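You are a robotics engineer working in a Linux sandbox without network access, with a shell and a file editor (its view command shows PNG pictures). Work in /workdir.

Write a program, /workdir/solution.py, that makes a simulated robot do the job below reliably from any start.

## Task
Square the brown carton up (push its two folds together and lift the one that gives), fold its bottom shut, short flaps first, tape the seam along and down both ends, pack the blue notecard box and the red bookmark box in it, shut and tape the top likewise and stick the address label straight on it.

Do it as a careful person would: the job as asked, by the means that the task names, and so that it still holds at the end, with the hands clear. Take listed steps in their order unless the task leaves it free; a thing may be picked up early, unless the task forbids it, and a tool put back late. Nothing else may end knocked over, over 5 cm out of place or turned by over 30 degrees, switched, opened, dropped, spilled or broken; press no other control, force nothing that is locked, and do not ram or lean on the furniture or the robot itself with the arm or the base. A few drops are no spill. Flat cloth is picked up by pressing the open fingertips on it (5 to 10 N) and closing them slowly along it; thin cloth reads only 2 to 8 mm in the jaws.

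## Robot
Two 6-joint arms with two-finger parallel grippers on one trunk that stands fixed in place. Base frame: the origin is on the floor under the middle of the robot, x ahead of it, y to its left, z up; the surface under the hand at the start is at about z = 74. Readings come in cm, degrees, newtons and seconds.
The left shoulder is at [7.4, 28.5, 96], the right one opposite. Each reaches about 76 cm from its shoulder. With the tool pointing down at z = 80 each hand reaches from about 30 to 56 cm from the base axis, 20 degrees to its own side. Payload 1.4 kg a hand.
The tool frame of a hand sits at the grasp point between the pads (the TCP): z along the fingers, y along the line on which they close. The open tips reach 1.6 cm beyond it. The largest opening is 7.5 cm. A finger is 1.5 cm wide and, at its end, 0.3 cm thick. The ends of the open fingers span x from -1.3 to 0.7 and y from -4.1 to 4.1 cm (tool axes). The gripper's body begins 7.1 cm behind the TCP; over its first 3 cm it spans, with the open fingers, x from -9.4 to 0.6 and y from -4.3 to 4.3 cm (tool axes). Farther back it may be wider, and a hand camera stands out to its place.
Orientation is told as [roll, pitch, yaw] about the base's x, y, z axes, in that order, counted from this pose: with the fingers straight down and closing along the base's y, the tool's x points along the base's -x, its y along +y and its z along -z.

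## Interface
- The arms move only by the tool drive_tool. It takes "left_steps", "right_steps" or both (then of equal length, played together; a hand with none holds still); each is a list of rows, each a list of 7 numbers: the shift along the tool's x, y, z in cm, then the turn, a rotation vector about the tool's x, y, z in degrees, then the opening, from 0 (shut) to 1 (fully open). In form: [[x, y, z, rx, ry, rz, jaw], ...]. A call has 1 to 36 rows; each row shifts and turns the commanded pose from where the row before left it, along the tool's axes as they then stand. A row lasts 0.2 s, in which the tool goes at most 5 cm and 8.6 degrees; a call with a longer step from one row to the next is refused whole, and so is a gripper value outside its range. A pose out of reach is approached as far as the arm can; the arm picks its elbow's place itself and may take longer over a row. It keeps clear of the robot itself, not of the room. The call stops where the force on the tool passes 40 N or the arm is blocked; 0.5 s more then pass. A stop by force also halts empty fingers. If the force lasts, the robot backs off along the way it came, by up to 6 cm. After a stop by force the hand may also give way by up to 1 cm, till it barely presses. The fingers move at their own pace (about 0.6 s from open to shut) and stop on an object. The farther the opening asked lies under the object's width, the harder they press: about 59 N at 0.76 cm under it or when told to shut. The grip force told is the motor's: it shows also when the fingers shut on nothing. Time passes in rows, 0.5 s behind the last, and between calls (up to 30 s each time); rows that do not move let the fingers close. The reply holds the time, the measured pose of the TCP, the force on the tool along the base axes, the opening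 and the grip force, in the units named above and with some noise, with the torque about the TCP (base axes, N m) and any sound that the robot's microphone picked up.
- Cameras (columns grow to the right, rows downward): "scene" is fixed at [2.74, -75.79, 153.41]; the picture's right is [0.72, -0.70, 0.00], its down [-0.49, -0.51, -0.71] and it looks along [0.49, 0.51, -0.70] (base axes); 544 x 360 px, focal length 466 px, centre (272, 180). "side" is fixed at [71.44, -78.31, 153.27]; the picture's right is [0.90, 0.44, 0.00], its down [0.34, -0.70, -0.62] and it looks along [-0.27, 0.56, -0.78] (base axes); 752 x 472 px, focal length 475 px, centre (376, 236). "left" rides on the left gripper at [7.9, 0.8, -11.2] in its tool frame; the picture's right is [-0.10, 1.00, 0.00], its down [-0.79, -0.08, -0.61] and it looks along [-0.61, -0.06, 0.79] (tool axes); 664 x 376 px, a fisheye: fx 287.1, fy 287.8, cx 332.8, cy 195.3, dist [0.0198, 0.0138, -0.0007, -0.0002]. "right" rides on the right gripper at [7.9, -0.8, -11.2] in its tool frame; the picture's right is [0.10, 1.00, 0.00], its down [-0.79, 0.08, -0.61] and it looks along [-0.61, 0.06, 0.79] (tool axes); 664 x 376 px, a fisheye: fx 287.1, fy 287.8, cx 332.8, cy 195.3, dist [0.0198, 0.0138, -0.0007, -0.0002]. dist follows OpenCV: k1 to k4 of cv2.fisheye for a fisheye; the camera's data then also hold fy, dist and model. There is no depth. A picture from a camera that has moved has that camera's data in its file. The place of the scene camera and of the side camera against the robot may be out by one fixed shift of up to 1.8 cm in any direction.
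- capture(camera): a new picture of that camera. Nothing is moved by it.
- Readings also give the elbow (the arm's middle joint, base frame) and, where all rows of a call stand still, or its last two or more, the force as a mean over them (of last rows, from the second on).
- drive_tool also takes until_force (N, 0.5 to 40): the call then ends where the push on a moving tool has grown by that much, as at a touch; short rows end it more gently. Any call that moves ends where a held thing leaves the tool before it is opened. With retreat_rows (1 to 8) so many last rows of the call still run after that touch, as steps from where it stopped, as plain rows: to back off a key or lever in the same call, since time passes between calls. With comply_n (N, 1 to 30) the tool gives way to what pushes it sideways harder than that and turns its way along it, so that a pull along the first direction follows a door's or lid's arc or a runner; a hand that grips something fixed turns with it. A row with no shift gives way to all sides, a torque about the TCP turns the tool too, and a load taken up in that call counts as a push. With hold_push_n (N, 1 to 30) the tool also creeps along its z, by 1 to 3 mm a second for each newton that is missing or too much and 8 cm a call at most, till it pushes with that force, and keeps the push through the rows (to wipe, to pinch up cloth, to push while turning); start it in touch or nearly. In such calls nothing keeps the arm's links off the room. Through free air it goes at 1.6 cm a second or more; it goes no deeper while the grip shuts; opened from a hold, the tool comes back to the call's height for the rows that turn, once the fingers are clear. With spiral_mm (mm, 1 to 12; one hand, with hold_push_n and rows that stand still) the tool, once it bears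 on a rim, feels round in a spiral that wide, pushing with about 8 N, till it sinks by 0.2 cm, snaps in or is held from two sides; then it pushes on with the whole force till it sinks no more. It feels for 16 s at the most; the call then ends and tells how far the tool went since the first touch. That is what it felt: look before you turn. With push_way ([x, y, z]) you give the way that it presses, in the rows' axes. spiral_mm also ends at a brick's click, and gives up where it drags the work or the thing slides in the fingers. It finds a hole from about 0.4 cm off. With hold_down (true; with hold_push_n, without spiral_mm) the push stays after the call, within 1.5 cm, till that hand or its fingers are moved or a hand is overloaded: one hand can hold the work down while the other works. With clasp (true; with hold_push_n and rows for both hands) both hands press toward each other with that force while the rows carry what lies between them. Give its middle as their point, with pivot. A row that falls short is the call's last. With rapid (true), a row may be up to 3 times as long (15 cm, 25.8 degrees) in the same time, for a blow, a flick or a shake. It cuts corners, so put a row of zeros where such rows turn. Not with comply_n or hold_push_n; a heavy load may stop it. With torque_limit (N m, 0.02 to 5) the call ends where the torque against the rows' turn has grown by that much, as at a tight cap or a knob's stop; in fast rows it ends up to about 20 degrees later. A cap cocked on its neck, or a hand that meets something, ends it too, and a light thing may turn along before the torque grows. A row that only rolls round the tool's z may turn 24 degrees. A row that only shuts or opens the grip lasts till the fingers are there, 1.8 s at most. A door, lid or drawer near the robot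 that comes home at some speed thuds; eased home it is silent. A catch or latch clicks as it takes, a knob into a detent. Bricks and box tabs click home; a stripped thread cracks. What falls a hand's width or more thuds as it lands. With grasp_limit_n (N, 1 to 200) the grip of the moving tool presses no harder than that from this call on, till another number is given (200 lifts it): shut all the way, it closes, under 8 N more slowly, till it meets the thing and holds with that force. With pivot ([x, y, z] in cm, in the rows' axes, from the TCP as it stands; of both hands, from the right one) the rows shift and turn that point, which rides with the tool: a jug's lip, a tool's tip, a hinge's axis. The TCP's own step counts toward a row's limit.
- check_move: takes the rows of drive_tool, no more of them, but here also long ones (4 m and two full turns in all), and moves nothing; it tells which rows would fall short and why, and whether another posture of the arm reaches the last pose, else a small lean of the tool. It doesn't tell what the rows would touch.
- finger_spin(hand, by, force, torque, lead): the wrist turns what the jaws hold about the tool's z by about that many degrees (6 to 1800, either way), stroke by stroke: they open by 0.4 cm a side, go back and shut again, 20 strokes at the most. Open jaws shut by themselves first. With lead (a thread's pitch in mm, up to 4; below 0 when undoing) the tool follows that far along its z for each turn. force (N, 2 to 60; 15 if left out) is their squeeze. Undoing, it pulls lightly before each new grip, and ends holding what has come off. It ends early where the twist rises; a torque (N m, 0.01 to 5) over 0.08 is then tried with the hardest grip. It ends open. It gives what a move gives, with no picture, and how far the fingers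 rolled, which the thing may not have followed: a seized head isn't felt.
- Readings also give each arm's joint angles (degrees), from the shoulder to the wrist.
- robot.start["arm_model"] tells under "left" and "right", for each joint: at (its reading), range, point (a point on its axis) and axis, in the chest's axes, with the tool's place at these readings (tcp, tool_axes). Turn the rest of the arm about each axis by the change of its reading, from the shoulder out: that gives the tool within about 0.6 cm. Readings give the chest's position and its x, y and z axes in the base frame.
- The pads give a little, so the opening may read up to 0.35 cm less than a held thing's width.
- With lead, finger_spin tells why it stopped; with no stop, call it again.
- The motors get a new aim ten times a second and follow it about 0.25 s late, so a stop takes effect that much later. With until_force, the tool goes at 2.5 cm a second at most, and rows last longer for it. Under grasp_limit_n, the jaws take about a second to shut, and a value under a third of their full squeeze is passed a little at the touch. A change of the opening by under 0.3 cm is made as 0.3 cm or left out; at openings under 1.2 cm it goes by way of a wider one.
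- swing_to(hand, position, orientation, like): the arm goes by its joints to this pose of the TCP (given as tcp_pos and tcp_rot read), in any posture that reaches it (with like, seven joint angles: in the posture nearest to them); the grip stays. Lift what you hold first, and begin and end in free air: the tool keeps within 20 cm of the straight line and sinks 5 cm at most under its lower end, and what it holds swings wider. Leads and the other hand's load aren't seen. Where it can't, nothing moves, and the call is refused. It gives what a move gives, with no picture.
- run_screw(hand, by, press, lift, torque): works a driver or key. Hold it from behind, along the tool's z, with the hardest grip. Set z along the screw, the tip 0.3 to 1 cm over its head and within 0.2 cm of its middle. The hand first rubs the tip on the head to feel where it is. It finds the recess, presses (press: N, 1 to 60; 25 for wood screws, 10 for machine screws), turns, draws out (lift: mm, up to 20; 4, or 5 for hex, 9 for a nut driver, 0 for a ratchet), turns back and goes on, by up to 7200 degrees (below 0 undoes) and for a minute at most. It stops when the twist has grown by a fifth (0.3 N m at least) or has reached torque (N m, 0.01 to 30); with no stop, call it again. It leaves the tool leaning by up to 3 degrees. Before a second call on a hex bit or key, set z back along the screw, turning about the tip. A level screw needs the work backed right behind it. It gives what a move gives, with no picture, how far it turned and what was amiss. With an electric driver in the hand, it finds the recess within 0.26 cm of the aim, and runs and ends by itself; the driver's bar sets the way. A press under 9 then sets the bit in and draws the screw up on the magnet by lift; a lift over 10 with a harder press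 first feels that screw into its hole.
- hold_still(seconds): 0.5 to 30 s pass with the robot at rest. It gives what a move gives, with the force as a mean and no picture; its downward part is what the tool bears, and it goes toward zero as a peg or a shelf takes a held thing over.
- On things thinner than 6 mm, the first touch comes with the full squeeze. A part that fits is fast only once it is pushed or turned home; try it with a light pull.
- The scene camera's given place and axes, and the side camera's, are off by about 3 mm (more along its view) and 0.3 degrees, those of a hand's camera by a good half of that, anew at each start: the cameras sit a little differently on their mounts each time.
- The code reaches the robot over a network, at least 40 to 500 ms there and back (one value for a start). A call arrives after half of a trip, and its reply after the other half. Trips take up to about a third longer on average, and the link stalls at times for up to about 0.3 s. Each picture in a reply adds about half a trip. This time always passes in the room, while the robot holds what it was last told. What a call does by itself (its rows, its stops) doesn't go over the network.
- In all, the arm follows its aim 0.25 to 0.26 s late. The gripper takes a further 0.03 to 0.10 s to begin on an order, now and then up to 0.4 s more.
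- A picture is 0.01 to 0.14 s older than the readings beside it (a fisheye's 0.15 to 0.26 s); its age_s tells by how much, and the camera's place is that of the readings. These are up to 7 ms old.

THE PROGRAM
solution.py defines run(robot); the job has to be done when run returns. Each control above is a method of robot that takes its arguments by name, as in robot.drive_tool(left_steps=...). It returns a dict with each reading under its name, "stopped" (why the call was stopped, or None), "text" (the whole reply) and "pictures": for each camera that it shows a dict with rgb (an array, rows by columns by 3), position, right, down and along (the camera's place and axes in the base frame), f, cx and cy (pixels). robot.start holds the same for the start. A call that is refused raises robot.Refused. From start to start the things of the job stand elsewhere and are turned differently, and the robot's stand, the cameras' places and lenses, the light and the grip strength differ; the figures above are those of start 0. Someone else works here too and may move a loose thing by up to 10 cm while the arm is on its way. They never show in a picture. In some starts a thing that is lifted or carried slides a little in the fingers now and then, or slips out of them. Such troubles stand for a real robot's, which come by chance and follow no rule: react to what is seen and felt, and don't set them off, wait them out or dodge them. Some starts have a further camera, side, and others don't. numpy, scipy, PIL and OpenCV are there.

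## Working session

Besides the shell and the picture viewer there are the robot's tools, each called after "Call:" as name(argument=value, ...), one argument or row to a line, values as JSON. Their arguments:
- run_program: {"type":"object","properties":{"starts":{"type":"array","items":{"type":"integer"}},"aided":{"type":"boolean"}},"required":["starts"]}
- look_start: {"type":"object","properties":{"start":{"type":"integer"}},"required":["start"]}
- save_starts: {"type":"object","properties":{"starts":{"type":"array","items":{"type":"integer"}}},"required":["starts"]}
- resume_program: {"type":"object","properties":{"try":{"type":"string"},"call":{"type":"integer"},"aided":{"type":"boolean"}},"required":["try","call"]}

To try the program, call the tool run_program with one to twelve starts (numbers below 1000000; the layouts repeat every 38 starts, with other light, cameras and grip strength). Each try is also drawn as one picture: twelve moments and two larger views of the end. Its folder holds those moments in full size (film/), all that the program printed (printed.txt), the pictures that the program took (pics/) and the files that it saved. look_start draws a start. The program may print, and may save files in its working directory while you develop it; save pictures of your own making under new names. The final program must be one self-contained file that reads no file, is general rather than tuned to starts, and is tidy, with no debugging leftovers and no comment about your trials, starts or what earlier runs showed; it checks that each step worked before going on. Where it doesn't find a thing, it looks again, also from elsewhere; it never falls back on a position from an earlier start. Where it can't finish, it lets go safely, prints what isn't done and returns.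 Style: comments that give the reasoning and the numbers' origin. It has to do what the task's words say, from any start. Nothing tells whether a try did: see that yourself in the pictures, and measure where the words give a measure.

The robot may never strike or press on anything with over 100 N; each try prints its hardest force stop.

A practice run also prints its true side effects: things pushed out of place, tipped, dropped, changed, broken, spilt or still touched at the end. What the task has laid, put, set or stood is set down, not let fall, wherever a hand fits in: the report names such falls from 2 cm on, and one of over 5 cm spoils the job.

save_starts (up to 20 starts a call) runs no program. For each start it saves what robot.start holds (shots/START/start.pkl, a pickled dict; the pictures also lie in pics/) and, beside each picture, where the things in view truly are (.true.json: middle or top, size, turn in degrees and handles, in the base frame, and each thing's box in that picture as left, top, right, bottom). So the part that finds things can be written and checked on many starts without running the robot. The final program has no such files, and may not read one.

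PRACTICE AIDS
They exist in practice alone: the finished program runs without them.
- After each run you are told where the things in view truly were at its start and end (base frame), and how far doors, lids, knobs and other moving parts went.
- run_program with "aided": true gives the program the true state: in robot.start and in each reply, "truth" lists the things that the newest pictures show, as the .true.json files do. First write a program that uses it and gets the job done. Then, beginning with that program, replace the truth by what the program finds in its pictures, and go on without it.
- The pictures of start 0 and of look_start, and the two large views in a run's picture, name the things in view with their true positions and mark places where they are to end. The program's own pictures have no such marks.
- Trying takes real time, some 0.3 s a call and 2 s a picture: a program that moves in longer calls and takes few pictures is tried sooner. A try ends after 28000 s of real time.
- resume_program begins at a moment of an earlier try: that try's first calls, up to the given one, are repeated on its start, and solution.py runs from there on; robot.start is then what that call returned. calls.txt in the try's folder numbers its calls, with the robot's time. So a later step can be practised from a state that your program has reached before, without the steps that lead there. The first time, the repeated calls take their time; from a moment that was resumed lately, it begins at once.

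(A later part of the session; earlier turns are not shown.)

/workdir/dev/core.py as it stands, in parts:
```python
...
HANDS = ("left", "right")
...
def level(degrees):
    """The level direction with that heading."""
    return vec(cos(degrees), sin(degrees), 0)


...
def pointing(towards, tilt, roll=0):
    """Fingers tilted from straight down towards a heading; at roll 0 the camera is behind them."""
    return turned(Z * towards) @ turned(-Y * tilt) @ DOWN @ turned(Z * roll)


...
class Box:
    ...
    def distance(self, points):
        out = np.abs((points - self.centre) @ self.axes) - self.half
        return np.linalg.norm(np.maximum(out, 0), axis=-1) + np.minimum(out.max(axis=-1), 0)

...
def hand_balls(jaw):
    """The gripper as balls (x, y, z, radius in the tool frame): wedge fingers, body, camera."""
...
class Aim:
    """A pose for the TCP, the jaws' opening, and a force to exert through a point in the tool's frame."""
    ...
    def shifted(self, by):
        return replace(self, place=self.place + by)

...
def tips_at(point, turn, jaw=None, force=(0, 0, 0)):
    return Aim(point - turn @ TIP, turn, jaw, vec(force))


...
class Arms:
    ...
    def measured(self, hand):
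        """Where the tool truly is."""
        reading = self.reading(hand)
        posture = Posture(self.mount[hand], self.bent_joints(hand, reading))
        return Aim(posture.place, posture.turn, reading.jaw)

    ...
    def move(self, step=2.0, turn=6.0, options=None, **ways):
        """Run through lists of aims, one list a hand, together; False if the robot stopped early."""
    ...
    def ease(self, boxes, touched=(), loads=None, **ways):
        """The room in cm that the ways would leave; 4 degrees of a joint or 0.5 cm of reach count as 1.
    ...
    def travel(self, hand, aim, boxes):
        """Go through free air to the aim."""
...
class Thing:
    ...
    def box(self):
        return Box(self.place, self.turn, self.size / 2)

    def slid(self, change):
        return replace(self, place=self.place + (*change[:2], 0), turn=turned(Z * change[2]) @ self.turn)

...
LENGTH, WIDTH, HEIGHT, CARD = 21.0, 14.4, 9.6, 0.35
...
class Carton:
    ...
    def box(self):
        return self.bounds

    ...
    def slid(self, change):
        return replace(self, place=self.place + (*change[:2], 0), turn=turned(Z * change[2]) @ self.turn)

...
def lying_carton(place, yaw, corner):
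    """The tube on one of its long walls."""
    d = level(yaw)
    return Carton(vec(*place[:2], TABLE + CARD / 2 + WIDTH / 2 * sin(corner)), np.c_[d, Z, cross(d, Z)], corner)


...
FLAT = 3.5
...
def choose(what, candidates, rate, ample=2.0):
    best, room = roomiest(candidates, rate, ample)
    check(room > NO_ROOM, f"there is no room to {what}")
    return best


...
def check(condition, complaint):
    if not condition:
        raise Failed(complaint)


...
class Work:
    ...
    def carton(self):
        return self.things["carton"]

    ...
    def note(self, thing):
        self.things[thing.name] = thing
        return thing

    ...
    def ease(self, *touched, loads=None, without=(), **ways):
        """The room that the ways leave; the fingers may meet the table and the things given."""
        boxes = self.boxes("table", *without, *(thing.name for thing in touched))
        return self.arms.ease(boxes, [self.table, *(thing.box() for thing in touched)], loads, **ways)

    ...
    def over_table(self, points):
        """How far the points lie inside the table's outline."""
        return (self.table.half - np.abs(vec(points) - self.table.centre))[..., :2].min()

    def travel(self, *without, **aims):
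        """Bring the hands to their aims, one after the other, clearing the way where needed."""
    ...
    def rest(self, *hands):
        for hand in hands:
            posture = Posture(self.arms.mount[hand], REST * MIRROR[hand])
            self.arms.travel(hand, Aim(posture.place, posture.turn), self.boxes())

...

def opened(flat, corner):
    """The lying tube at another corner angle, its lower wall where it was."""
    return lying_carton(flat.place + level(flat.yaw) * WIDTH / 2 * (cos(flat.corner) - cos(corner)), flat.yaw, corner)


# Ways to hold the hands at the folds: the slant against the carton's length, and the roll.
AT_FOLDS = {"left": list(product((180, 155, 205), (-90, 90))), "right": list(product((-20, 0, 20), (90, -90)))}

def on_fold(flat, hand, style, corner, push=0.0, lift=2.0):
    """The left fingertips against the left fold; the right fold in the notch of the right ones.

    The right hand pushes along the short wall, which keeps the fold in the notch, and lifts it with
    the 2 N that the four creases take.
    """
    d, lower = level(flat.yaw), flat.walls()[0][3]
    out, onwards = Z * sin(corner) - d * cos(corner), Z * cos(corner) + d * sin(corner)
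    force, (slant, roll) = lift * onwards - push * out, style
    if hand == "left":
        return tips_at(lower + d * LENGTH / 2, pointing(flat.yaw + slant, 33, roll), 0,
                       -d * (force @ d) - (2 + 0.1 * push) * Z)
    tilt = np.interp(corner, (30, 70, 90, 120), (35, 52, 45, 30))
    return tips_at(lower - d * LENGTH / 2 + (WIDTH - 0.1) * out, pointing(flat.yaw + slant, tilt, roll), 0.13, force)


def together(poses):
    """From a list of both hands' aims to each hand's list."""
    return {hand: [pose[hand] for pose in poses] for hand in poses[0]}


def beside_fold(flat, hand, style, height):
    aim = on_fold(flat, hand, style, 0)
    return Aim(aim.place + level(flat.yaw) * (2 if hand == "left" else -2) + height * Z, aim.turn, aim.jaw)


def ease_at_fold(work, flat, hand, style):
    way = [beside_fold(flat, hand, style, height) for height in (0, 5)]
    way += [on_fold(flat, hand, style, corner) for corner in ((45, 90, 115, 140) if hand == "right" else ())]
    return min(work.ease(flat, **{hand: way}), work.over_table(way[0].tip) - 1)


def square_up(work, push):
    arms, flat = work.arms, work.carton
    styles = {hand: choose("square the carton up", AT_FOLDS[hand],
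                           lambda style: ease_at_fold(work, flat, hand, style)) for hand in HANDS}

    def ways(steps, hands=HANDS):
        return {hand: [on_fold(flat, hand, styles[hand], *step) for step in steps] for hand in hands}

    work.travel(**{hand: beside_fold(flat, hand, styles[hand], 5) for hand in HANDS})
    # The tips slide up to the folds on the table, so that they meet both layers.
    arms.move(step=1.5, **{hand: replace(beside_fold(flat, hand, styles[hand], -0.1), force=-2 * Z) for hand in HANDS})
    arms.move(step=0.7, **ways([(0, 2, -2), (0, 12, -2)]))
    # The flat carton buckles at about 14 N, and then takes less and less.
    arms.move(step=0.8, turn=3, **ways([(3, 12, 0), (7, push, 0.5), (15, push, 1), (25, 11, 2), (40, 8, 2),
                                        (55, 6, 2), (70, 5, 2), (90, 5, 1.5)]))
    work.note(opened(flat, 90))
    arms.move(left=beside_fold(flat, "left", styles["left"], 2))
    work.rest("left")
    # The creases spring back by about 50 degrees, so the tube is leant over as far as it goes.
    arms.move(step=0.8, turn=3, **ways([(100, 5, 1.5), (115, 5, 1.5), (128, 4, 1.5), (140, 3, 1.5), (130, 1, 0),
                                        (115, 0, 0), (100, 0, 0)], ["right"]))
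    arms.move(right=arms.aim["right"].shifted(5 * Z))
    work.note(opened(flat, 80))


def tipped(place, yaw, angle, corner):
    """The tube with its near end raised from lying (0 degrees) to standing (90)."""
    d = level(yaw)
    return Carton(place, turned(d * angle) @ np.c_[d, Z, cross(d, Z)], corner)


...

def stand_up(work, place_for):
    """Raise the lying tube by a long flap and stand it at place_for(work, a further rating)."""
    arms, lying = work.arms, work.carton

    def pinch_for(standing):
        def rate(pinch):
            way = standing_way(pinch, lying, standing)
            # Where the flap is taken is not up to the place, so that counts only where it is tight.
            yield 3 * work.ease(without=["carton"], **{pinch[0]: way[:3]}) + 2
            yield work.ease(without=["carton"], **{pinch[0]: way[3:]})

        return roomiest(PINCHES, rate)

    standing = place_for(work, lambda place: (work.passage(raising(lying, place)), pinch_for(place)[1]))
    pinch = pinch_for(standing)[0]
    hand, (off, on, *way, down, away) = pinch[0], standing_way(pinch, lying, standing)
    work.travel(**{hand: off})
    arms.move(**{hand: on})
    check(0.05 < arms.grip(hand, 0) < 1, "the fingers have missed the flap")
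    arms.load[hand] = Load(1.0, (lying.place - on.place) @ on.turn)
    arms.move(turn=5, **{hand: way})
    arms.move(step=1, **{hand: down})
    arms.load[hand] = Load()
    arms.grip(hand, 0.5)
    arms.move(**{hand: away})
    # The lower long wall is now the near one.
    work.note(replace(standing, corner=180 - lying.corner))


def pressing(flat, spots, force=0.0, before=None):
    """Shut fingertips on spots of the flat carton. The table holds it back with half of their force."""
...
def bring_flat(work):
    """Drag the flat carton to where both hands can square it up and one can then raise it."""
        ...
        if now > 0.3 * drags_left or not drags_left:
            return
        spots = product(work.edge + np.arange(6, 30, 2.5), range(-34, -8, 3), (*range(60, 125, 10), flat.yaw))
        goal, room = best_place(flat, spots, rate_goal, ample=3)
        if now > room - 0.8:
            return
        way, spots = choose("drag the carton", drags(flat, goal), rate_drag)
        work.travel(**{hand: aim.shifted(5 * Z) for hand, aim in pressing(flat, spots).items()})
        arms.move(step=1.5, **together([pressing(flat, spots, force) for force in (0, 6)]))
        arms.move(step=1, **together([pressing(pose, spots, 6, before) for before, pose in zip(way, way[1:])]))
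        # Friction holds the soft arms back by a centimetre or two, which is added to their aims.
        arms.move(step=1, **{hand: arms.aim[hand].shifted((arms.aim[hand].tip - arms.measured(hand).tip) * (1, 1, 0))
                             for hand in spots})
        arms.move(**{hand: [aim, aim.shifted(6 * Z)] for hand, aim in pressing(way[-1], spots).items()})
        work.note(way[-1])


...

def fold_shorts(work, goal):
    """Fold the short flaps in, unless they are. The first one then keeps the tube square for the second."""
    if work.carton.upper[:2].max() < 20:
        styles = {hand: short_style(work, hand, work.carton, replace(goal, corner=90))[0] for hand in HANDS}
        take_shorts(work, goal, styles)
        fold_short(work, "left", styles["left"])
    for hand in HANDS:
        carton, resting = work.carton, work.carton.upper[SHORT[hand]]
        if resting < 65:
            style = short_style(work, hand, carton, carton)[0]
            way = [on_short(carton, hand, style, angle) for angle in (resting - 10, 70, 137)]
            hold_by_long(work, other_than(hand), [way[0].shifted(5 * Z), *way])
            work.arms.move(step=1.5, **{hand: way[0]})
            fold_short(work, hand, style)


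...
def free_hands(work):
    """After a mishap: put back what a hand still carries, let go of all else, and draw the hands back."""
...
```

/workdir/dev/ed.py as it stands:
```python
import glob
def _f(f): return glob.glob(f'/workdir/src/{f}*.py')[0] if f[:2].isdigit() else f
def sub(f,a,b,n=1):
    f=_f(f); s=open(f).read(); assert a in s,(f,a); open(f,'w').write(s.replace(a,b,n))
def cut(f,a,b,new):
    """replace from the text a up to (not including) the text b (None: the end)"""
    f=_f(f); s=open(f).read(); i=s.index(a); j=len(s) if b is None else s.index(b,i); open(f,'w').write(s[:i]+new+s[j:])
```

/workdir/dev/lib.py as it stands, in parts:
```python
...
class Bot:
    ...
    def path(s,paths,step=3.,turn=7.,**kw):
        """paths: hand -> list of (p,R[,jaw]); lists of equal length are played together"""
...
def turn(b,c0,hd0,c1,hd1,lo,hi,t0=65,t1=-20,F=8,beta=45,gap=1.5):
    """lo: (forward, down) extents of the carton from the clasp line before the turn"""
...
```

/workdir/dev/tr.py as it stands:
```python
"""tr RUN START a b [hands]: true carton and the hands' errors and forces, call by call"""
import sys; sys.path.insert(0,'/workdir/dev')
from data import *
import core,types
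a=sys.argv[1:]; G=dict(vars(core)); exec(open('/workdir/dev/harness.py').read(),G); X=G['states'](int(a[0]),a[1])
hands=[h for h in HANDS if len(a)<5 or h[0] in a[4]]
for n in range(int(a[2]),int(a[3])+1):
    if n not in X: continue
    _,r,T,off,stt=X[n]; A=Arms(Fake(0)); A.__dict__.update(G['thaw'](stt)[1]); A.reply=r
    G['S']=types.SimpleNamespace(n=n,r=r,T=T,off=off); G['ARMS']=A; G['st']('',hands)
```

```bash
cd /workdir && ./lg 94:8 | cut -c1-900; ./lg 94:1 | cut -c1-900; cat dev/harness.py | head -120
```

```text
--- 094_start8
offset [-0.1 0 0]
 =0@56 =1@74 =2@92
 #128 seen [42.7 -2.4 78.2] hd103 c34 [0 0 0 0] m0.98 | [42.6 -2.0 78.2] hd103 sh32 B:3,-0,-1,0 T:-1,-0,0,0
 #137 STOP stopped in row 8 (right hand): the force on the tool passed its limit at 90 N (the readings are from after the stop); the commanded pose is now the measured one
 #165 seen [36.6 -2.4 74.9] hd94 c6 [0 0 0 0] m1.00 | [36.6 -2.1 74.8] hd94 sh4 B:0,1,-0,-1 T:-0,1,0,-2
Trying again: the carton does not stay open
 #192 STOP stopped in row 5 (left hand): the force on the tool passed its limit at 40 N (the readings are from after the stop); the commanded pose is now the measured one
 #209 seen [43.8 -1.9 78.0] hd106 c32 [0 0 0 0] m0.98 | [43.6 -1.5 78.0] hd106 sh30 B:3,1,-1,-1 T:-1,1,0,-2
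 #243 seen [37.1 -5.3 77.5] hd61 c27 [0 0 0 0] m0.99 | [37.0 -4.7 77.4] hd60 sh25 B:1,0,0,-0 T:2,0,-0,-15
Trying again: the carton does not stay open
 #283 seen [39.6 -1.1 76.3] hd97 c17 [0 0 0 0] m0.99 | [39.3 -0.7 76.2] hd97 sh14 B:1,0,0,-0 T:0,0,0,-14
 #320 seen [42.6 -0.7 77.0] hd99 c23 [0 0 0 0] m0.99 | [42.3 -0.3 77.0] hd100 sh21 B:1,-0,1,-0 T:0,-0,0,-15
Trying again: the carton does not stay open
 #370 seen [40.7 -1.1 76.3] hd105 c17 [0 0 0 0] m0.99 | [40.6 -0.9 76.1] hd104 sh14 B:1,-0,0,0 T:0,0,0,-15
 #407 seen [43.2 -2.6 76.5] hd102 c19 [0 0 0 0] m0.99 | [43.0 -2.3 76.4] hd102 sh16 B:0,-0,1,0 T:0,0,1,-15
Not done 3 squaring the carton up: the carton does not stay open #407
> label [3.2 -16.2 4.9] turn-86.3 tilt14 z[80.2, 82.4]
--- 094_start1
offset [0.2 0.1 0]
 =0@56 =1@74 =2@74
 #96 STOP stopped in row 6 (left hand): the force on the tool passed its limit at 40 N (the readings are from after the stop); the commanded pose is now the measured one
 #113 seen [42.1 -5.1 81.2] hd108 c77 [0 0 0 0] m0.99 | [42.1 -4.9 81.5] hd108 sh78 T:1,0,0,-0
 =3@113
 #130 seen [40.1 -18.3 86.2] hd130 c108 [0 0 0 0] m0.99 | [40.2 -18.3 86.1] hd130 sh72 B:0,-0,0,-4 T:1,0,1,-0
 =4@130
 #173 seen [39.7 -18.7 86.2] hd130 c93 [85 79 -2 -4] m0.98 | [39.8 -18.6 86.1] hd130 sh87 B:82,78,-0,-1 T:1,-0,-0,2
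 =5@173
 #203 seen [38.9 -18.6 86.2] hd129 c93 [87 86 42 45] m0.93 | [38.8 -18.6 86.1] hd128 sh88 B:88,88,47,46 T:1,-0,1,1
 =6@203
 #273 seen [38.4 -17.8 86.2] hd129 c92 [90 90 90 90] m1.00 | [38.3 -17.7 86.1] hd129 sh88 T:1,-0,1,1
 =7@282
 #295 seen [39.3 -18.1 86.2] hd108 c94 [90 90 90 90] m0.99 | [39.4 -17.9 86.1] hd107 sh88 T:1,-0,1,1
 #310 seen [41.6 -17.7 81.2] hd110 c91 [90 90 90 90] m0.96 | [41.7 -17.6 81.6] hd109 sh88 T:1,-0,1,1
 =8@310
 #327 seen [34.5 -4.0 79.0] hd100 c89 [0 0 0 0] m0.99 | [34.5 -4.1 79.0] hd100 sh88 T:1,-0,-3,1
 =9@327 =10@348 =11@368
 #412 seen [43.3 -17.5 79.0] hd131 c89 [74 76 0 -3] m0.91 | [43.3 -17.4 79.0] hd130 sh88 T:78,76,-0,2
 =12@412
 #442 seen [43.2 -17.5 79.0] hd132 c89 [85 87 44 46] m0.92 | [43.2 -17.5 79.0] hd132 sh88 T:88,88,47,48
 =13@442
> #458 carry tape by travel 0.4 rb53-carton@10:0.4 rb10-wally@0:3.4
> #491 carry tape by travel 0.3 rb53-carton@5:0.3 rb10-wally@16:3.1
 #510 seen [43.4 -17.8 79.0] hd131 c88 [90 90 90 90] m1.00 | [43.3 -17.7 79.0] hd131 sh88 T:90,90,90,90
 =14@520 =15@558 =16@576
 #585 seen [43.2 -17.7 79.0] hd131 c88 [90 90 90 90] m1.00 | [43.3 -17.7 79.0] hd131 sh88 T:90,90,90,90
 =17@591
> label [0.7 3.6 5.0] turn0.6 tilt0 z[84.0, 84.0]
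# ================= dev harness (never part of the final program) =================
import sys,os,glob,pickle,dataclasses,time
sys.path.insert(0,'/workdir/dev')
import lib
np.set_printoptions(precision=2,suppress=True,linewidth=170)
LIVE=os.getcwd().startswith('/workdir/runs')
def freeze(o):
    if dataclasses.is_dataclass(o) or isinstance(o,View): return ('__dc__',type(o).__name__,freeze(vars(o)))
    if isinstance(o,dict): return {k:freeze(v) for k,v in o.items()}
    if isinstance(o,(list,tuple)): return type(o)(freeze(v) for v in o)
    return o
def thaw(o):
    if isinstance(o,tuple) and len(o)==3 and isinstance(o[0],str) and o[0]=='__dc__':
        c=globals()[o[1]]; x=c.__new__(c); x.__dict__.update(thaw(o[2])); return x
    if isinstance(o,dict): return {k:thaw(v) for k,v in o.items()}
    if isinstance(o,(list,tuple)): return type(o)(thaw(v) for v in o)
    return o
def state(w):
    cut=lambda o,*k:{n:v for n,v in vars(o).items() if n not in k}
    return freeze((cut(w,'robot','arms','eyes'),cut(w.arms,'robot','reply','random'),cut(w.eyes,'robot','arms')))
class Spy:
    def __init__(s,robot):
        s.robot=robot; s.start=robot.start; s.Refused=robot.Refused; s.T={}; s.work=None; s.r=robot.start; s.n=0; s.off=np.zeros(3); s.note(robot.start)
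    def note(s,r):
        for t in r.get('truth',[]) or []: s.T[t['name']]=t
        if 't' in r: s.r=r
        if LIVE and s.work:
            with open('states.pkl','ab') as f: pickle.dump((s.n,{k:v for k,v in s.r.items() if k not in('pictures','text','truth')},s.T,s.off,state(s.work)),f)
        if r.get('stopped'): print(f'   #{s.n} STOP',r['stopped'])
        if LIVE and r.get('heard'): print(f'   #{s.n} HEARD',r['heard'])
        for k in r:
            if 'reach' in k or 'short' in k: print(f'   #{s.n} SHORT',k,r[k])
        return r
    def __getattr__(s,n):
        def call(**kw): r=getattr(s.robot,n)(**kw); s.n+=1; return s.note(r)
        return call
def states(run,start='*'):
    o={}
    with open(glob.glob(f'/workdir/runs/{run:03d}_start{start}')[0]+'/states.pkl','rb') as f:
        while True:
            try: x=pickle.load(f); o[x[0]]=x
            except EOFError: return o
def begin(robot,run=None,call=None,start='*'):
    global S,ARMS,W
    if LIVE: sys.stdout=open('log.txt','w',buffering=1)
    S=Spy(robot)
    if run is None: W=Work(S)
    else:
        S.n,r,T,S.off,stt=states(run,start)[call]; S.T={**T,**S.T}
        if not LIVE: robot.resume(r,thaw(stt)[1]['command']); S.start=S.r=robot.start
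        W=Work.__new__(Work); W.robot=S; W.arms=Arms(S); W.eyes=Eyes.__new__(Eyes); W.eyes.robot,W.eyes.arms=S,W.arms
        for o,d in zip((W,W.arms,W.eyes),thaw(stt)): o.__dict__.update(d)
    S.work=W; ARMS=W.arms
    take=W.eyes.take
    def keep(c):
        v=take(c)
        if LIVE and W.table is not None:
            os.makedirs('views',exist_ok=True); d={k:x for k,x in vars(v).items() if k!='rgb'}; d['hidden']=np.packbits(v.hidden); d['rgb']=cv2.imencode('.png',v.rgb)[1]
            pickle.dump(d,open(f'views/{S.n:04d}_{c}.pkl','wb'))
        return v
    Eyes.take_=getattr(Eyes,'take_',Eyes.take); take=lambda c:Eyes.take_(W.eyes,c); Eyes.take=lambda s,c:keep(c)
    return W
def mark(tag):
    S.note({}); print(f"== {tag}: call {S.n} t={S.r['t']:.0f} cpu={time.process_time():.0f}")
def cap(*cs):
    if not LIVE: return
    return [W.eyes.take(c) for c in cs if c in HANDS or c in W.eyes.fixed]
def f1(v): return '['+' '.join(f'{x:.1f}' for x in v)+']'
NAMES={'tape gun':'red tape gun','label':'address label'}
def offset():
    S.off=np.mean([W.things[n].place-S.T[NAMES.get(n,n)]['centre'] for n in(GUN.name,GOODS[0].name,GOODS[1].name) if NAMES.get(n,n) in S.T] or [np.zeros(3)],axis=0)*(1,1,0); print('offset',f1(S.off))
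def tr(n):
    t=S.T.get(NAMES.get(n,n)); k=W.things[n]
    if t: print('  ',n,'believed',f1(k.place),f'{k.yaw:.0f}','true',f1(vec(t['centre'])+S.off),t.get('yaw'),'tilt',t.get('tilt'))
def tframe():
    """truth: centre, long axis d (right->left wall), n (front->back), u (bottom->top)"""
    g=lambda n:vec(S.T['brown carton '+n]['centre'])+S.off
    L,R=g('left wall'),g('right wall'); c=(L+R)/2
    return c,unit(L-R),unit(g('back wall')-c),-unit(S.T['brown carton back wall']['axis'])
def ang(n): return S.T['brown carton '+n]['now']
def st(tag='',hands=HANDS,carton=True):
    o=f'#{S.n} {tag}'
    if carton and 'brown carton right wall' in S.T and 'brown carton left wall' in S.T and 'brown carton back wall' in S.T:
        c,d,n,u=tframe(); g=lambda n:f"{S.T.get('brown carton '+n,{}).get('now',np.nan):.0f}"
        o+=f" c{f1(c)} hd{heading(d):.0f} dz{d[2]:.2f} th{np.degrees(np.arctan2(-u[2],u@np.cross(d,Z))):.0f} sh{g('left wall')} B:"+','.join(g(w+' bottom flap') for w in('left','right','front','back'))+' T:'+','.join(g(w+' top flap') for w in('left','right','front','back'))
    for h in([hands] if isinstance(hands,str) else hands):
        m=ARMS.measured(h)
        o+=f" {h[0].upper()} e{f1(m.tip-ARMS.aim[h].tip)} F{f1(push(h))} w{S.r[h+'_grip_width']:.1f}"
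    print(o)
def bel():
    k=W.carton; print('   believed',f1(k.place),f'hd{k.yaw:.0f} corner{k.corner:.0f}',k.upper.round(),k.lower.round())
def push(h):
    """force that the tool exerts at its tip, from how far the joints trail the command"""
    m,c=ARMS.reading(h),ARMS.command[h]; q=joints_for(BELIEVED[h],m.place,m.turn); P=Posture(BELIEVED[h],q)
    tau=(joints_for(BELIEVED[h],c.place,c.turn)-q)*STIFFNESS
    J=vec([P.torques(e,m.place+m.turn@ARMS.aim[h].contact) for e in np.eye(3)]).T; w=1/vec(100,100,100,30,30,30)
    return np.linalg.lstsq(J*w[:,None],tau*w,rcond=None)[0]
def trace(hands=HANDS):
    """log the state after every call of Arms.move"""
    Arms.move_=getattr(Arms,'move_',Arms.move)
    def move(s,*a,**k):
        r=Arms.move_(s,*a,**k)
        if hands and sys._getframe(1).f_code.co_name!='travel': st(sys._getframe(1).f_code.co_name[:8],[h for h in hands if h in k])
        return r
    Arms.move=move
def tapes(): print('  ',[{k:v for k,v in t.items() if k!='box'} for n,t in S.T.items() if 'tape' in n and n!='red tape gun'])
def why(w,*T,loads=None,without=(),**ways):
    """what limits Work.ease"""
    a=w.arms; o=[]; B=[]; touched=[t.name for t in T]+list(without)
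    names=['trunk','mast','wallx','wally']+[n for n in w.things if n not in touched]; boxes=list(TRUNK)+w.boxes('table',*touched)
    near=[('table',w.table)]+[(t.name,t.box()) for t in T]
    for h,way in ways.items():
        way=way if isinstance(way,list) else [way]; q=vec([a.joints(h,x) for x in way]); s=np.minimum(q-LOWEST,HIGHEST-q); i,j=np.unravel_index(s.argmin(),s.shape); o.append((s.min()/4,f'{h[0]}J{j+1}={q[i,j]:.0f}@{i}'))
        c,r=a.balls(h,q,max(x.jaw or 0 for x in way),(loads or {}).get(h)); B.append((c,r))
        for n,b in zip(names,boxes):
            g=b.distance(c)-r
            if n in('trunk','mast'): g[:,:2]=99
            i,j=np.unravel_index(g.argmin(),g.shape); o.append((g.min(),f'{h[0]}b{j}-{n[:7]}@{i}'))
        for n,b in near:
            g=b.distance(c[:,:ABOVE_FINGERS])-r[:ABOVE_FINGERS]+2; i,j=np.unravel_index(g.argmin(),g.shape); o.append((g.min(),f'{h[0]}b{j}~{n[:7]}@{i}'))
```

```bash
cd /workdir && sed -n 120,200p dev/harness.py; cat x/full.py; python3 dev/tr.py 94 1 90 104 | cut -c1-220; grep -n "^9[0-9]\|^10[0-2]" runs/094_start1/calls.txt | cut -c1-200
```

```text
            g=b.distance(c[:,:ABOVE_FINGERS])-r[:ABOVE_FINGERS]+2; i,j=np.unravel_index(g.argmin(),g.shape); o.append((g.min(),f'{h[0]}b{j}~{n[:7]}@{i}'))
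    if len(B)==2: g=gap_between(*B); o.append((g.min(),f'twin@{g.argmin()}'))
    return ' '.join(f'{t}:{v:.1f}' for v,t in sorted(o)[:2])
def gun():
    """true roller against the true carton: along, across, up, lean"""
    t=S.T.get('red tape gun')
    if not LIVE or not t or 'brown carton right wall' not in S.T: return
    k=TAPING.held(GUN,ARMS.measured('right')); c,d,n,u=tframe(); d=d*np.sign(d@level(W.carton.yaw)); F=np.c_[d,np.cross(Z,d),Z]; r=k.place+k.turn@ROLLER
    print('      roller',f1((r-c-4.97*Z)@F),f'lean{np.degrees(np.arctan2(-k.turn[:,0]@d,-k.turn[2,0])):.0f}','gun true-believed',f1((vec(t['centre'])+S.off-k.place)@F))
def s2(tag=''):
    if not LIVE: return
    c,d,n,u=tframe(); print(f'#{S.n}',tag,f'c{f1(c)} hd{heading(d):.0f} dz{d[2]*21:.1f} th{np.degrees(np.arctan2(-u[2],u@np.cross(d,Z))):.0f}')
def job(robot,run=None,call=None,start='*',first=0,last=99):
    """the steps first..last with marks"""
    w=begin(robot,run,call,start); inspect=Work.inspect; match=Work.match; M=[]
    def spy(s,*a,**k):
        M.clear(); r=inspect(s,*a,**k)
        if LIVE: print(f'   #{S.n} seen',f1(r.place),f'hd{r.yaw:.0f} c{r.corner:.0f}',r.upper.round().astype(int),f'm{M[-1]:.2f}'+('!'*(len(M)>3)),truth())
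        return r
    def spy2(s,*a): M.append(match(s,*a)); return M[-1]
    Work.inspect=spy; Work.match=spy2
    carry0=carry
    def carry1(work,hand,name,way):
        q=vec([work.arms.joints(hand,a) for a in way[1:]]); e=min(slack(q).min()/4,work.arms.clearance(hand,q,work.boxes(name)).min())
        if e<=0.5: print(f'> #{S.n} carry {name[:4]} by travel {e:.1f}',why(work,without=[name],**{hand:way[1:]}))
        carry0(work,hand,name,way)
    globals()['carry']=carry1
    for k,(what,step,*a) in enumerate(STEPS):
        if not first<=k<=last: continue
        try: persist(w,step,*a,tries=4 if LIVE else 1)
        except Failed as e: print(f'Not done {k} {what}: {e} #{S.n}'); break
        if k==0 and LIVE: offset()
        mark(f'{k} {step.__name__}')
    if last==99 and LIVE: free_hands(w); verdict()
def verdict():
    try:
        c,d,n,u=tframe(); t=S.T['address label']; d=d*np.sign(d@level(W.carton.yaw)); p=(vec(t['centre'])+S.off-c)@np.c_[d,np.cross(Z,d),Z]
        print('> label',f1(p),f"turn{wrap(t['yaw']-heading(d)+90,180):.1f} tilt{t['tilt']} z{t['foot_top_z']}")
    except KeyError as e: print('> no truth',e)
def truth():
    try: c,d,n,u=tframe()
    except KeyError: return ''
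    g=lambda n:f"{S.T.get('brown carton '+n,{}).get('now',np.nan):.0f}"
    return f"| {f1(c)} hd{heading(d):.0f} sh{g('left wall')} B:"+','.join(g(w+' bottom flap') for w in('left','right','front','back'))+' T:'+','.join(g(w+' top flap') for w in('left','right','front','back'))
def run(robot): job(robot)
#90  c[43.9 -10.3 74.6] hd109 dz0.02 th0 sh2 B:0,-0,0,0 T:0,-0,0,0 L e[-0.3 -0.4 -0.2] F[0.1 0.9 1.3] w0.0 R e[-0.1 0.1 -0.4] F[-0.2 -1.0 2.1] w0.0
#91  c[43.9 -10.3 74.6] hd109 dz0.02 th0 sh2 B:0,-0,0,0 T:0,-0,0,0 L e[-0.3 -0.4 -0.2] F[0.1 0.9 1.3] w0.0 R e[-0.1 0.1 -0.4] F[-0.2 -1.0 2.1] w0.0
#92  c[43.9 -10.3 74.6] hd109 dz0.02 th0 sh2 B:0,-0,0,0 T:0,-0,0,0 L e[-0.3 -0.4 -0.2] F[0.1 0.9 1.3] w0.0 R e[-0.1 0.1 -0.4] F[-0.2 -1.0 2.1] w0.0
#93  c[43.9 -10.3 74.6] hd109 dz0.02 th0 sh2 B:0,-0,0,0 T:0,-0,0,0 L e[-0.2 -0.4 -0.2] F[0.0 0.9 1.3] w0.0 R e[-0.2 0.3 -0.0] F[-0.0 -0.6 0.4] w1.0
#94  c[43.9 -10.3 74.6] hd109 dz0.02 th0 sh2 B:0,-0,0,0 T:0,-0,0,0 L e[-0.1 -0.2 -0.2] F[-0.6 1.7 2.3] w0.0 R e[-0.2 0.3 0.0] F[-0.0 -0.6 0.4] w1.0
#95  c[43.9 -10.3 74.6] hd109 dz0.02 th0 sh2 B:0,-0,0,0 T:0,-0,0,0 L e[-0.9 0.1 0.0] F[2.0 -2.7 -6.3] w0.0 R e[0.1 -0.1 0.3] F[0.1 0.4 -2.8] w1.0
#96  c[44.1 -10.6 74.6] hd108 dz0.02 th0 sh2 B:0,-0,0,0 T:0,-0,0,0 L e[-0.5 0.8 -0.0] F[5.8 -15.9 -9.0] w0.0 R e[0.9 -1.3 0.2] F[-4.3 13.8 -3.7] w1.0
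#97  c[42.8 -6.9 78.2] hd109 dz0.26 th0 sh91 B:0,-0,0,0 T:0,-0,0,0 L e[-0.5 0.3 0.0] F[1.9 -4.2 -6.0] w0.0 R e[-0.3 0.3 0.0] F[0.2 1.0 -4.7] w1.0
#98  c[42.7 -6.7 78.2] hd109 dz0.25 th0 sh95 B:0,-0,0,0 T:0,-0,0,0 L e[-0.5 0.3 -0.0] F[1.9 -4.0 -6.1] w0.0 R e[-0.4 0.3 -0.1] F[0.2 0.4 -4.4] w1.0
#99  c[42.7 -6.7 78.0] hd109 dz0.24 th0 sh94 B:0,-0,0,0 T:0,-0,0,0 L e[-0.1 0.0 -0.2] F[-0.3 0.6 1.2] w0.0 R e[-0.4 0.3 -0.1] F[0.2 0.4 -4.4] w1.0
#100  c[42.7 -6.7 78.0] hd109 dz0.24 th0 sh94 B:0,-0,0,0 T:0,-0,0,0 L e[-0.1 0.0 -0.2] F[0.2 0.0 2.1] w0.0 R e[-0.4 0.3 -0.1] F[0.2 0.4 -4.4] w1.0
#101  c[42.7 -6.7 78.0] hd109 dz0.24 th0 sh94 B:0,-0,0,0 T:0,-0,0,0 L e[0.0 -0.1 -0.1] F[0.0 0.2 1.5] w0.0 R e[-0.4 0.3 -0.1] F[0.2 0.3 -4.3] w1.0
#102  c[42.6 -6.2 78.0] hd108 dz0.23 th0 sh101 B:0,-0,0,0 T:1,-0,0,-0 L e[0.0 -0.0 -0.1] F[0.0 0.1 1.2] w0.0 R e[-0.0 0.1 0.5] F[0.4 0.5 -1.4] w1.0
#103  c[43.0 -7.5 78.0] hd109 dz0.26 th0 sh78 B:0,-0,0,0 T:1,-0,0,-0 L e[0.0 -0.0 -0.1] F[0.0 0.1 1.2] w0.0 R e[-0.1 0.1 0.1] F[0.4 -0.1 -0.3] w1.0
#104  c[43.0 -7.5 78.0] hd108 dz0.26 th0 sh78 B:0,-0,0,0 T:1,-0,0,-0 L e[-0.1 0.2 -0.2] F[0.1 -0.1 0.4] w0.0 R e[-0.1 0.1 0.1] F[0.4 -0.1 -0.3] w1.0
90:90 203.2 s hold_still
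91:91 203.5 s capture
92:92 203.9 s capture
93:93 207.4 s drive_tool
94:94 212.2 s drive_tool
95:95 213.9 s drive_tool
96:96 215.9 s drive_tool
97:97 223.9 s drive_tool
98:98 224.9 s drive_tool
99:99 226.2 s drive_tool
100:100 231.5 s drive_tool
101:101 232.4 s swing_to
102:102 239.3 s drive_tool
```

```bash
cd /workdir && cat > /tmp/a.py <<'E'
import sys; sys.path.insert(0,'dev')
from plan import *
flat=lying_carton((43,-10),105,FLAT)
for tilt in (33,38,42):
  for s in AT_FOLDS['left']:
    a=on_fold(flat,'left',s,0); a=tips_at(a.tip,pointing(flat.yaw+s[0],tilt,s[1]),0)
    b=hand_balls(0); c=a.place+b[:,:3]@a.turn.T
    g=[(opened(flat,k).box().distance(c)-b[:,3])[:12].min() for k in(90,)]
    print(tilt,s,np.round(g,1),round((c[:12,2]-b[:12,3]).min()-74,1))
E
python3 /tmp/a.py
```

```text
33 (180, -90) [1.1] 5.3
33 (180, 90) [1.1] 5.3
33 (155, -90) [-2.5] 5.3
33 (155, 90) [1.2] 5.3
33 (205, -90) [1.2] 5.3
33 (205, 90) [-2.5] 5.3
38 (180, -90) [2.] 4.6
38 (180, 90) [2.] 4.6
38 (155, -90) [-1.7] 4.6
38 (155, 90) [2.] 4.6
38 (205, -90) [2.] 4.6
38 (205, 90) [-1.7] 4.6
42 (180, -90) [2.7] 4.0
42 (180, 90) [2.7] 4.0
42 (155, -90) [-1.1] 4.0
42 (155, 90) [2.6] 4.0
42 (205, -90) [2.6] 4.0
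42 (205, 90) [-1.1] 4.0
```

```bash
cd /workdir && cp -r src /tmp/src_ctx16 && cat > /tmp/e.py <<'E'
from ed import *
sub('60','''# Ways to hold the hands at the folds: the slant against the carton's length, and the roll.
AT_FOLDS = {"left": list(product((180, 155, 205), (-90, 90))), "right": list(product((-20, 0, 20), (90, -90)))}''',
'''# Ways to hold the hands at the folds: the slant against the carton's length, and the roll. Slanted,
# the left hand has its body on the side away from the wall that is going to rise before it.
AT_FOLDS = {"left": [(180, -90), (180, 90), (155, 90), (205, -90)], "right": list(product((-20, 0, 20), (90, -90)))}''')
sub('60','''        return tips_at(lower + d * LENGTH / 2, pointing(flat.yaw + slant, 33, roll), 0,
                       -d * (force @ d) - (2 + 0.1 * push) * Z)''',
'''        turn = pointing(flat.yaw + slant, np.interp(corner, (40, 80), (33, 38)), roll)
        return tips_at(lower + d * LENGTH / 2, turn, 0, -d * (force @ d) - (2 + 0.1 * push) * Z)''')
cut('60','def beside_fold','def tipped','''def beside_fold(flat, hand, style, height):
    aim = on_fold(flat, hand, style, flat.corner * (flat.corner > NEARLY_FLAT))
    return Aim(aim.place + level(flat.yaw) * (2 if hand == "left" else -2) + height * Z, aim.turn, aim.jaw)


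def ease_at_fold(work, flat, hand, style):
    way = [beside_fold(flat, hand, style, height) for height in (0, 5)]
    way += [on_fold(flat, hand, style, corner) for corner in ((45, 90, 115, 140) if hand == "right" else ())]
    return min(work.ease(flat, **{hand: way}), work.over_table(way[0].tip) - 1)


def square_up(work, push):
    arms, flat, d = work.arms, work.carton, level(work.carton.yaw)
    styles = {hand: choose("square the carton up", AT_FOLDS[hand],
                           lambda style: ease_at_fold(work, flat, hand, style)) for hand in HANDS}

    def ways(steps, hands=HANDS):
        return {hand: [on_fold(flat, hand, styles[hand], *step) for step in steps] for hand in hands}

    def corner_felt():
        span = arms.measured("right").tip - arms.measured("left").tip + LENGTH * d
        return np.degrees(np.arctan2(span[2], -span @ d))

    work.travel(**{hand: beside_fold(flat, hand, styles[hand], 5) for hand in HANDS})
    # The tips slide up to the folds on the table, so that they meet both layers.
    arms.move(step=1.5, **{hand: replace(beside_fold(flat, hand, styles[hand], -0.1), force=-2 * Z) for hand in HANDS})
    arms.move(step=0.7, **ways([(flat.corner, 2, 0)] if flat.corner > NEARLY_FLAT else [(0, 2, -2), (0, 12, -2)]))
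    # The flat carton buckles at about 14 N, and then takes less and less.
    steps = [(3, 12, 0), (7, push, 0.5), (15, push, 1), (25, 11, 2), (40, 8, 2), (55, 6, 2), (70, 5, 2)]
    # Short of upright, the tube would slide off to the left as soon as that hand leaves.
    for lift in (1.5, 4, 7):
        arms.move(step=0.8, turn=3, **ways([step for step in steps if step[0] > corner_felt() - 3] + [(90, 6, lift)]))
        if corner_felt() > 86:
            break
    flat = flat.slid((arms.measured("left").tip - arms.aim["left"].tip) @ d * d)
    work.note(opened(flat, corner_felt()))
    check(work.carton.corner > 86, "the folds do not give")
    arms.move(left=beside_fold(opened(flat, FLAT), "left", styles["left"], 2), **ways([(93, 7, 1.5)], ["right"]))
    work.rest("left")
    # The creases spring back by about 50 degrees, so the tube is leant over as far as it goes.
    arms.move(step=0.8, turn=3, **ways([(100, 7, 1.5), (115, 6, 1.5), (128, 4, 1.5), (140, 3, 1.5), (130, 1, 0),
                                        (115, 0, 0), (100, 0, 0)], ["right"]))
    arms.move(right=arms.aim["right"].shifted(5 * Z))
    work.note(opened(flat, 80))


''')
sub('60','''def opened(flat, corner):''','''# Up to this corner angle the right fold lies low enough to be met along the table.
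NEARLY_FLAT = 10


def opened(flat, corner):''')
sub('60','''        arms.move(step=1.5, **together([pressing(flat, spots, force) for force in (0, 6)]))
''','''        # Slowly, as the arms are stiff along their fingers and the carton may not lie quite flat.
        check(arms.move(step=0.6, **together([pressing(flat, spots, force) for force in (0, 6)])),
              "the carton does not lie flat")
''')
E
PYTHONPATH=dev python3 /tmp/e.py; sed -n '/^def square(/,/^def closing/p' src/90_job.py
```

```text
def square(work):
    for push in (17, 24):
        bring_flat(work)
        square_up(work, push)
        if work.inspect(corner=12, otherwise=[opened(work.carton, FLAT)]).corner > 65:
            return
    raise Failed("the carton does not stay open")


def closing_place(work, also, on_flaps):
```

```bash
cd /workdir && cat > /tmp/e.py <<'E'
from ed import *
sub('90','''def square(work):
    for push in (17, 24):
        bring_flat(work)
        square_up(work, push)
''','''def attempt(work, action, *arguments):
    """For an action that is followed by a look at the carton, which shows what a mishap has left."""
    try:
        action(work, *arguments)
    except Failed as failure:
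        print(f"Looking again: {failure}")
        free_hands(work)


def square(work):
    for push in (17, 24):
        attempt(work, bring_flat)
        attempt(work, square_up, push)
''')
sub('90','''    try:
        stand_up(work, place_for)
    except Failed as failure:
        print(f"Looking again: {failure}")
        free_hands(work)
''','''    attempt(work, stand_up, place_for)
''')
sub('90','''    try:
        fold_shorts(work, goal)
    except Failed as failure:
        print(f"Looking again: {failure}")
        free_hands(work)
''','''    attempt(work, fold_shorts, goal)
''')
E
PYTHONPATH=dev python3 /tmp/e.py; ./lg 94:17 | cut -c1-260 | tail -12; python3 dev/tr.py 94 17 333 372 l | cut -c1-220 | uniq -f1
```

```text
 #287 seen [36.7 -15.1 86.2] hd130 c92 [90 90 90 90] m1.00 | [36.6 -15.2 86.1] hd130 sh89 T:2,0,0,1
 =7@296
 #309 seen [38.2 -18.3 86.2] hd96 c92 [90 90 90 90] m1.00 | [38.2 -18.3 86.1] hd96 sh89 T:2,0,0,1
 #323 seen [41.0 -18.5 81.2] hd96 c91 [90 90 90 90] m0.98 | [40.9 -18.5 81.6] hd96 sh89 T:2,0,0,1
 =8@323
 #340 seen [35.6 -5.8 79.0] hd101 c89 [0 0 0 0] m0.99 | [35.4 -5.9 79.0] hd100 sh89 T:2,0,-8,1
 =9@340 =10@361
Trying again: the red bookmark box does not go down into the carton
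Trying again: the red bookmark box does not go down into the carton
Trying again: the red bookmark box does not go down into the carton
Not done 11 packing the red bookmark box: the red bookmark box does not go down into the carton #488
> label [0.2 -16.0 2.5] turn19.1 tilt0 z[81.4, 81.6]
#333  c[35.4 -5.9 79.0] hd100 dz0.00 th-90 sh89 B:90,90,90,90 T:2,0,-8,1 L e[0.2 -0.1 0.2] F[0.0 -0.1 -0.6] w3.8
#335  c[35.4 -5.9 79.0] hd100 dz0.00 th-90 sh89 B:90,90,90,90 T:2,0,-8,1 L e[0.2 -0.1 0.3] F[0.0 -0.1 -0.6] w3.8
#338  c[35.4 -5.9 79.0] hd100 dz0.00 th-90 sh89 B:90,90,90,90 T:2,0,-8,1 L e[0.2 -0.2 0.3] F[0.0 -0.1 -0.7] w3.8
#341  c[35.4 -5.9 79.0] hd100 dz0.00 th-90 sh89 B:90,90,90,90 T:2,0,-8,1 L e[0.1 -0.3 0.6] F[0.2 0.1 -3.8] w7.2
#346  c[35.4 -5.9 79.0] hd100 dz0.00 th-90 sh89 B:90,90,90,90 T:2,0,-8,1 L e[0.2 -0.3 0.6] F[0.1 -0.1 -3.6] w7.2
#347  c[35.4 -5.9 79.0] hd100 dz0.00 th-90 sh89 B:90,90,90,90 T:2,0,-8,1 L e[0.3 -0.3 0.6] F[0.1 0.0 -3.8] w7.2
#348  c[35.4 -5.9 79.0] hd100 dz0.00 th-90 sh89 B:90,90,90,90 T:2,0,-8,1 L e[0.3 -0.3 0.6] F[0.1 -0.1 -4.0] w7.2
#352  c[35.4 -5.9 79.0] hd100 dz0.00 th-90 sh89 B:90,90,90,90 T:2,0,-8,1 L e[0.2 -0.2 0.4] F[0.1 -0.2 -3.2] w5.3
#353  c[35.4 -5.9 79.0] hd100 dz0.00 th-90 sh89 B:90,90,90,90 T:2,0,-8,1 L e[0.0 -0.1 0.0] F[0.0 0.1 0.4] w5.3
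#354  c[35.4 -5.9 79.0] hd100 dz0.00 th-90 sh89 B:90,90,90,90 T:2,0,-8,1 L e[0.1 -0.1 0.0] F[0.0 0.1 0.4] w5.3
#355  c[35.4 -5.9 79.0] hd100 dz0.00 th-90 sh89 B:90,90,90,90 T:2,0,-8,1 L e[0.2 0.0 0.4] F[0.4 -0.5 -0.4] w5.3
#356  c[35.4 -5.9 79.0] hd100 dz0.00 th-90 sh89 B:90,90,90,90 T:2,0,-8,1 L e[0.4 -0.2 0.6] F[-0.3 -0.1 -1.2] w5.3
#357  c[34.9 -6.0 79.0] hd100 dz0.00 th-90 sh89 B:90,90,90,90 T:2,0,-8,1 L e[0.4 -0.1 0.6] F[-0.2 -0.3 -1.9] w6.2
#358  c[34.9 -6.0 79.0] hd100 dz0.00 th-90 sh89 B:90,90,90,90 T:2,0,-8,1 L e[0.3 -0.2 0.2] F[-0.2 -0.1 -0.0] w6.2
#359  c[34.9 -6.0 79.0] hd100 dz0.00 th-90 sh89 B:90,90,90,90 T:2,0,-8,1 L e[0.3 -0.2 0.3] F[0.0 -0.1 -0.6] w6.2
#362  c[34.9 -6.0 79.0] hd100 dz0.00 th-90 sh89 B:90,90,90,90 T:2,0,-8,1 L e[0.1 -0.3 0.5] F[0.2 0.4 -2.0] w6.5
#363  c[34.9 -6.0 79.0] hd100 dz0.00 th-90 sh89 B:90,90,90,90 T:2,0,-8,1 L e[0.2 -0.2 0.5] F[0.1 0.2 -2.0] w6.5
#367  c[34.9 -6.0 79.0] hd100 dz0.00 th-90 sh89 B:90,90,90,90 T:2,0,-8,1 L e[0.3 -0.2 0.7] F[0.1 0.3 -2.9] w6.5
#368  c[34.9 -6.0 79.0] hd100 dz0.00 th-90 sh89 B:90,90,90,90 T:2,0,-8,1 L e[0.3 -0.3 0.7] F[0.1 0.4 -2.9] w6.5
#369  c[34.9 -6.0 79.0] hd100 dz0.00 th-90 sh89 B:90,90,90,90 T:2,0,-8,1 L e[0.3 -0.2 0.7] F[0.1 0.4 -3.0] w6.5
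```

```bash
cd /workdir && python3 dev/tr.py 94 17 372 382 l | cut -c1-220 | uniq -f1; for s in 1 32; do ./lg 94:$s | grep -o "=9@.*=11@[0-9]*"; done; python3 dev/tr.py 94 1 340 366 l | cut -c1-220 | uniq -f1 | cut -c1-5,20-
```

```text
#372  c[34.9 -6.0 79.0] hd100 dz0.00 th-90 sh89 B:90,90,90,90 T:2,0,-8,1 L e[0.3 -0.2 0.7] F[0.1 0.4 -3.0] w6.5
#373  c[34.9 -6.0 79.0] hd100 dz0.00 th-90 sh89 B:90,90,90,90 T:2,0,-8,1 L e[0.2 -0.2 0.4] F[0.1 0.3 -1.7] w4.5
#374  c[34.9 -6.0 79.0] hd100 dz0.00 th-90 sh89 B:90,90,90,90 T:2,0,-8,1 L e[0.2 -0.3 0.0] F[0.1 0.3 0.5] w4.5
#375  c[34.9 -6.0 79.0] hd100 dz0.00 th-90 sh89 B:90,90,90,90 T:2,0,-8,1 L e[0.2 -0.2 0.5] F[0.3 -0.4 -0.5] w4.5
#376  c[35.5 -6.2 79.0] hd101 dz0.00 th-90 sh89 B:90,90,90,90 T:2,-0,-11,1 L e[0.2 -0.4 1.1] F[1.0 -0.2 -2.7] w4.5
#377  c[35.5 -6.2 79.0] hd101 dz0.00 th-90 sh89 B:90,90,90,90 T:2,-1,-11,1 L e[0.3 -0.1 0.4] F[0.7 -1.1 -0.6] w4.5
#378  c[35.5 -6.2 79.0] hd101 dz0.00 th-90 sh89 B:90,90,90,90 T:2,-1,-11,1 L e[0.3 -0.1 0.4] F[0.7 -1.1 -0.7] w4.5
#379  c[35.5 -6.2 79.0] hd101 dz0.00 th-90 sh89 B:90,90,90,90 T:2,-1,-11,1 L e[0.3 -0.1 0.4] F[0.7 -1.1 -0.6] w4.5
#381  c[34.7 9.9 84.7] hd119 dz-0.17 th-25 sh89 B:90,90,90,90 T:-1,-1,-17,0 L e[0.6 -2.1 1.9] F[0.6 3.2 -6.8] w4.5
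#382  c[34.8 10.1 84.8] hd121 dz-0.19 th-24 sh89 B:90,90,90,90 T:-2,-1,-17,1 L e[0.3 -1.4 1.6] F[0.6 2.4 -5.5] w4.5
=9@327 =10@348 =11@368
=9@819 =10@840 =11@860
#340 9.0] hd100 dz0.00 th-90 sh88 B:90,90,90,90 T:1,-0,-3,1 L e[-0.2 -0.1 -0.0] F[0.3 0.2 0.6] w5.3
#341 9.0] hd100 dz0.00 th-90 sh88 B:90,90,90,90 T:1,-0,-3,1 L e[-0.2 -0.1 -0.0] F[0.2 0.2 0.7] w5.3
#342 9.0] hd100 dz0.00 th-90 sh88 B:90,90,90,90 T:1,-0,-3,1 L e[-0.1 -0.1 0.2] F[0.5 -0.2 -0.2] w5.3
#343 9.0] hd101 dz0.00 th-90 sh88 B:90,90,90,90 T:1,-0,-3,0 L e[0.3 -0.0 0.4] F[-0.4 -0.1 -0.7] w5.3
#344 9.0] hd101 dz0.00 th-90 sh88 B:90,90,90,90 T:1,-0,-3,0 L e[0.3 0.0 0.4] F[-0.4 -0.2 -1.2] w6.2
#345 9.0] hd100 dz0.00 th-90 sh88 B:90,90,90,90 T:1,-0,-3,0 L e[0.0 -0.1 -0.2] F[-0.1 0.1 0.5] w6.2
#346 9.0] hd100 dz0.00 th-90 sh88 B:90,90,90,90 T:1,-0,-3,0 L e[0.1 -0.2 0.0] F[-0.0 0.1 -0.1] w6.2
#347 9.0] hd100 dz0.00 th-90 sh88 B:90,90,90,90 T:1,-0,-3,0 L e[0.1 -0.2 -0.0] F[-0.1 0.1 0.1] w6.2
#349 9.0] hd100 dz0.00 th-90 sh88 B:90,90,90,90 T:1,-0,-3,0 L e[0.0 -0.3 0.1] F[0.1 0.5 -1.5] w6.5
#354 9.0] hd100 dz0.00 th-90 sh88 B:90,90,90,90 T:1,-0,-3,0 L e[0.1 -0.4 0.3] F[0.2 0.8 -2.9] w6.5
#355 9.0] hd100 dz0.00 th-90 sh88 B:90,90,90,90 T:1,-0,-3,0 L e[-0.0 -0.3 0.4] F[0.3 1.0 -5.0] w6.5
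#356 9.0] hd100 dz0.00 th-90 sh88 B:90,90,90,90 T:1,-0,-3,0 L e[-0.0 -0.3 0.4] F[0.3 1.0 -5.1] w6.5
#360 9.0] hd100 dz0.00 th-90 sh88 B:90,90,90,90 T:1,-0,-3,0 L e[-0.1 -0.3 0.3] F[0.3 0.8 -3.3] w4.5
#361 9.0] hd100 dz0.00 th-90 sh88 B:90,90,90,90 T:1,-0,-3,0 L e[-0.1 -0.1 0.1] F[0.3 0.4 -1.0] w4.5
#362 9.0] hd100 dz0.00 th-90 sh88 B:90,90,90,90 T:1,-0,-3,0 L e[-0.2 0.2 0.0] F[0.5 -0.4 0.2] w4.5
#363 9.0] hd101 dz0.00 th-90 sh88 B:90,90,90,90 T:1,-0,-3,0 L e[0.0 -0.3 0.6] F[0.5 0.2 -1.4] w4.5
#364 9.0] hd101 dz0.00 th-90 sh88 B:90,90,90,90 T:1,-0,-3,0 L e[0.0 -0.3 0.6] F[0.5 0.2 -2.1] w5.4
#365 9.0] hd101 dz0.00 th-90 sh88 B:90,90,90,90 T:1,-0,-3,0 L e[0.1 -0.2 -0.2] F[-0.2 0.2 0.7] w5.4
#366 9.0] hd101 dz0.00 th-90 sh88 B:90,90,90,90 T:1,-0,-3,0 L e[0.1 -0.4 -0.0] F[-0.0 0.3 0.2] w5.4
```

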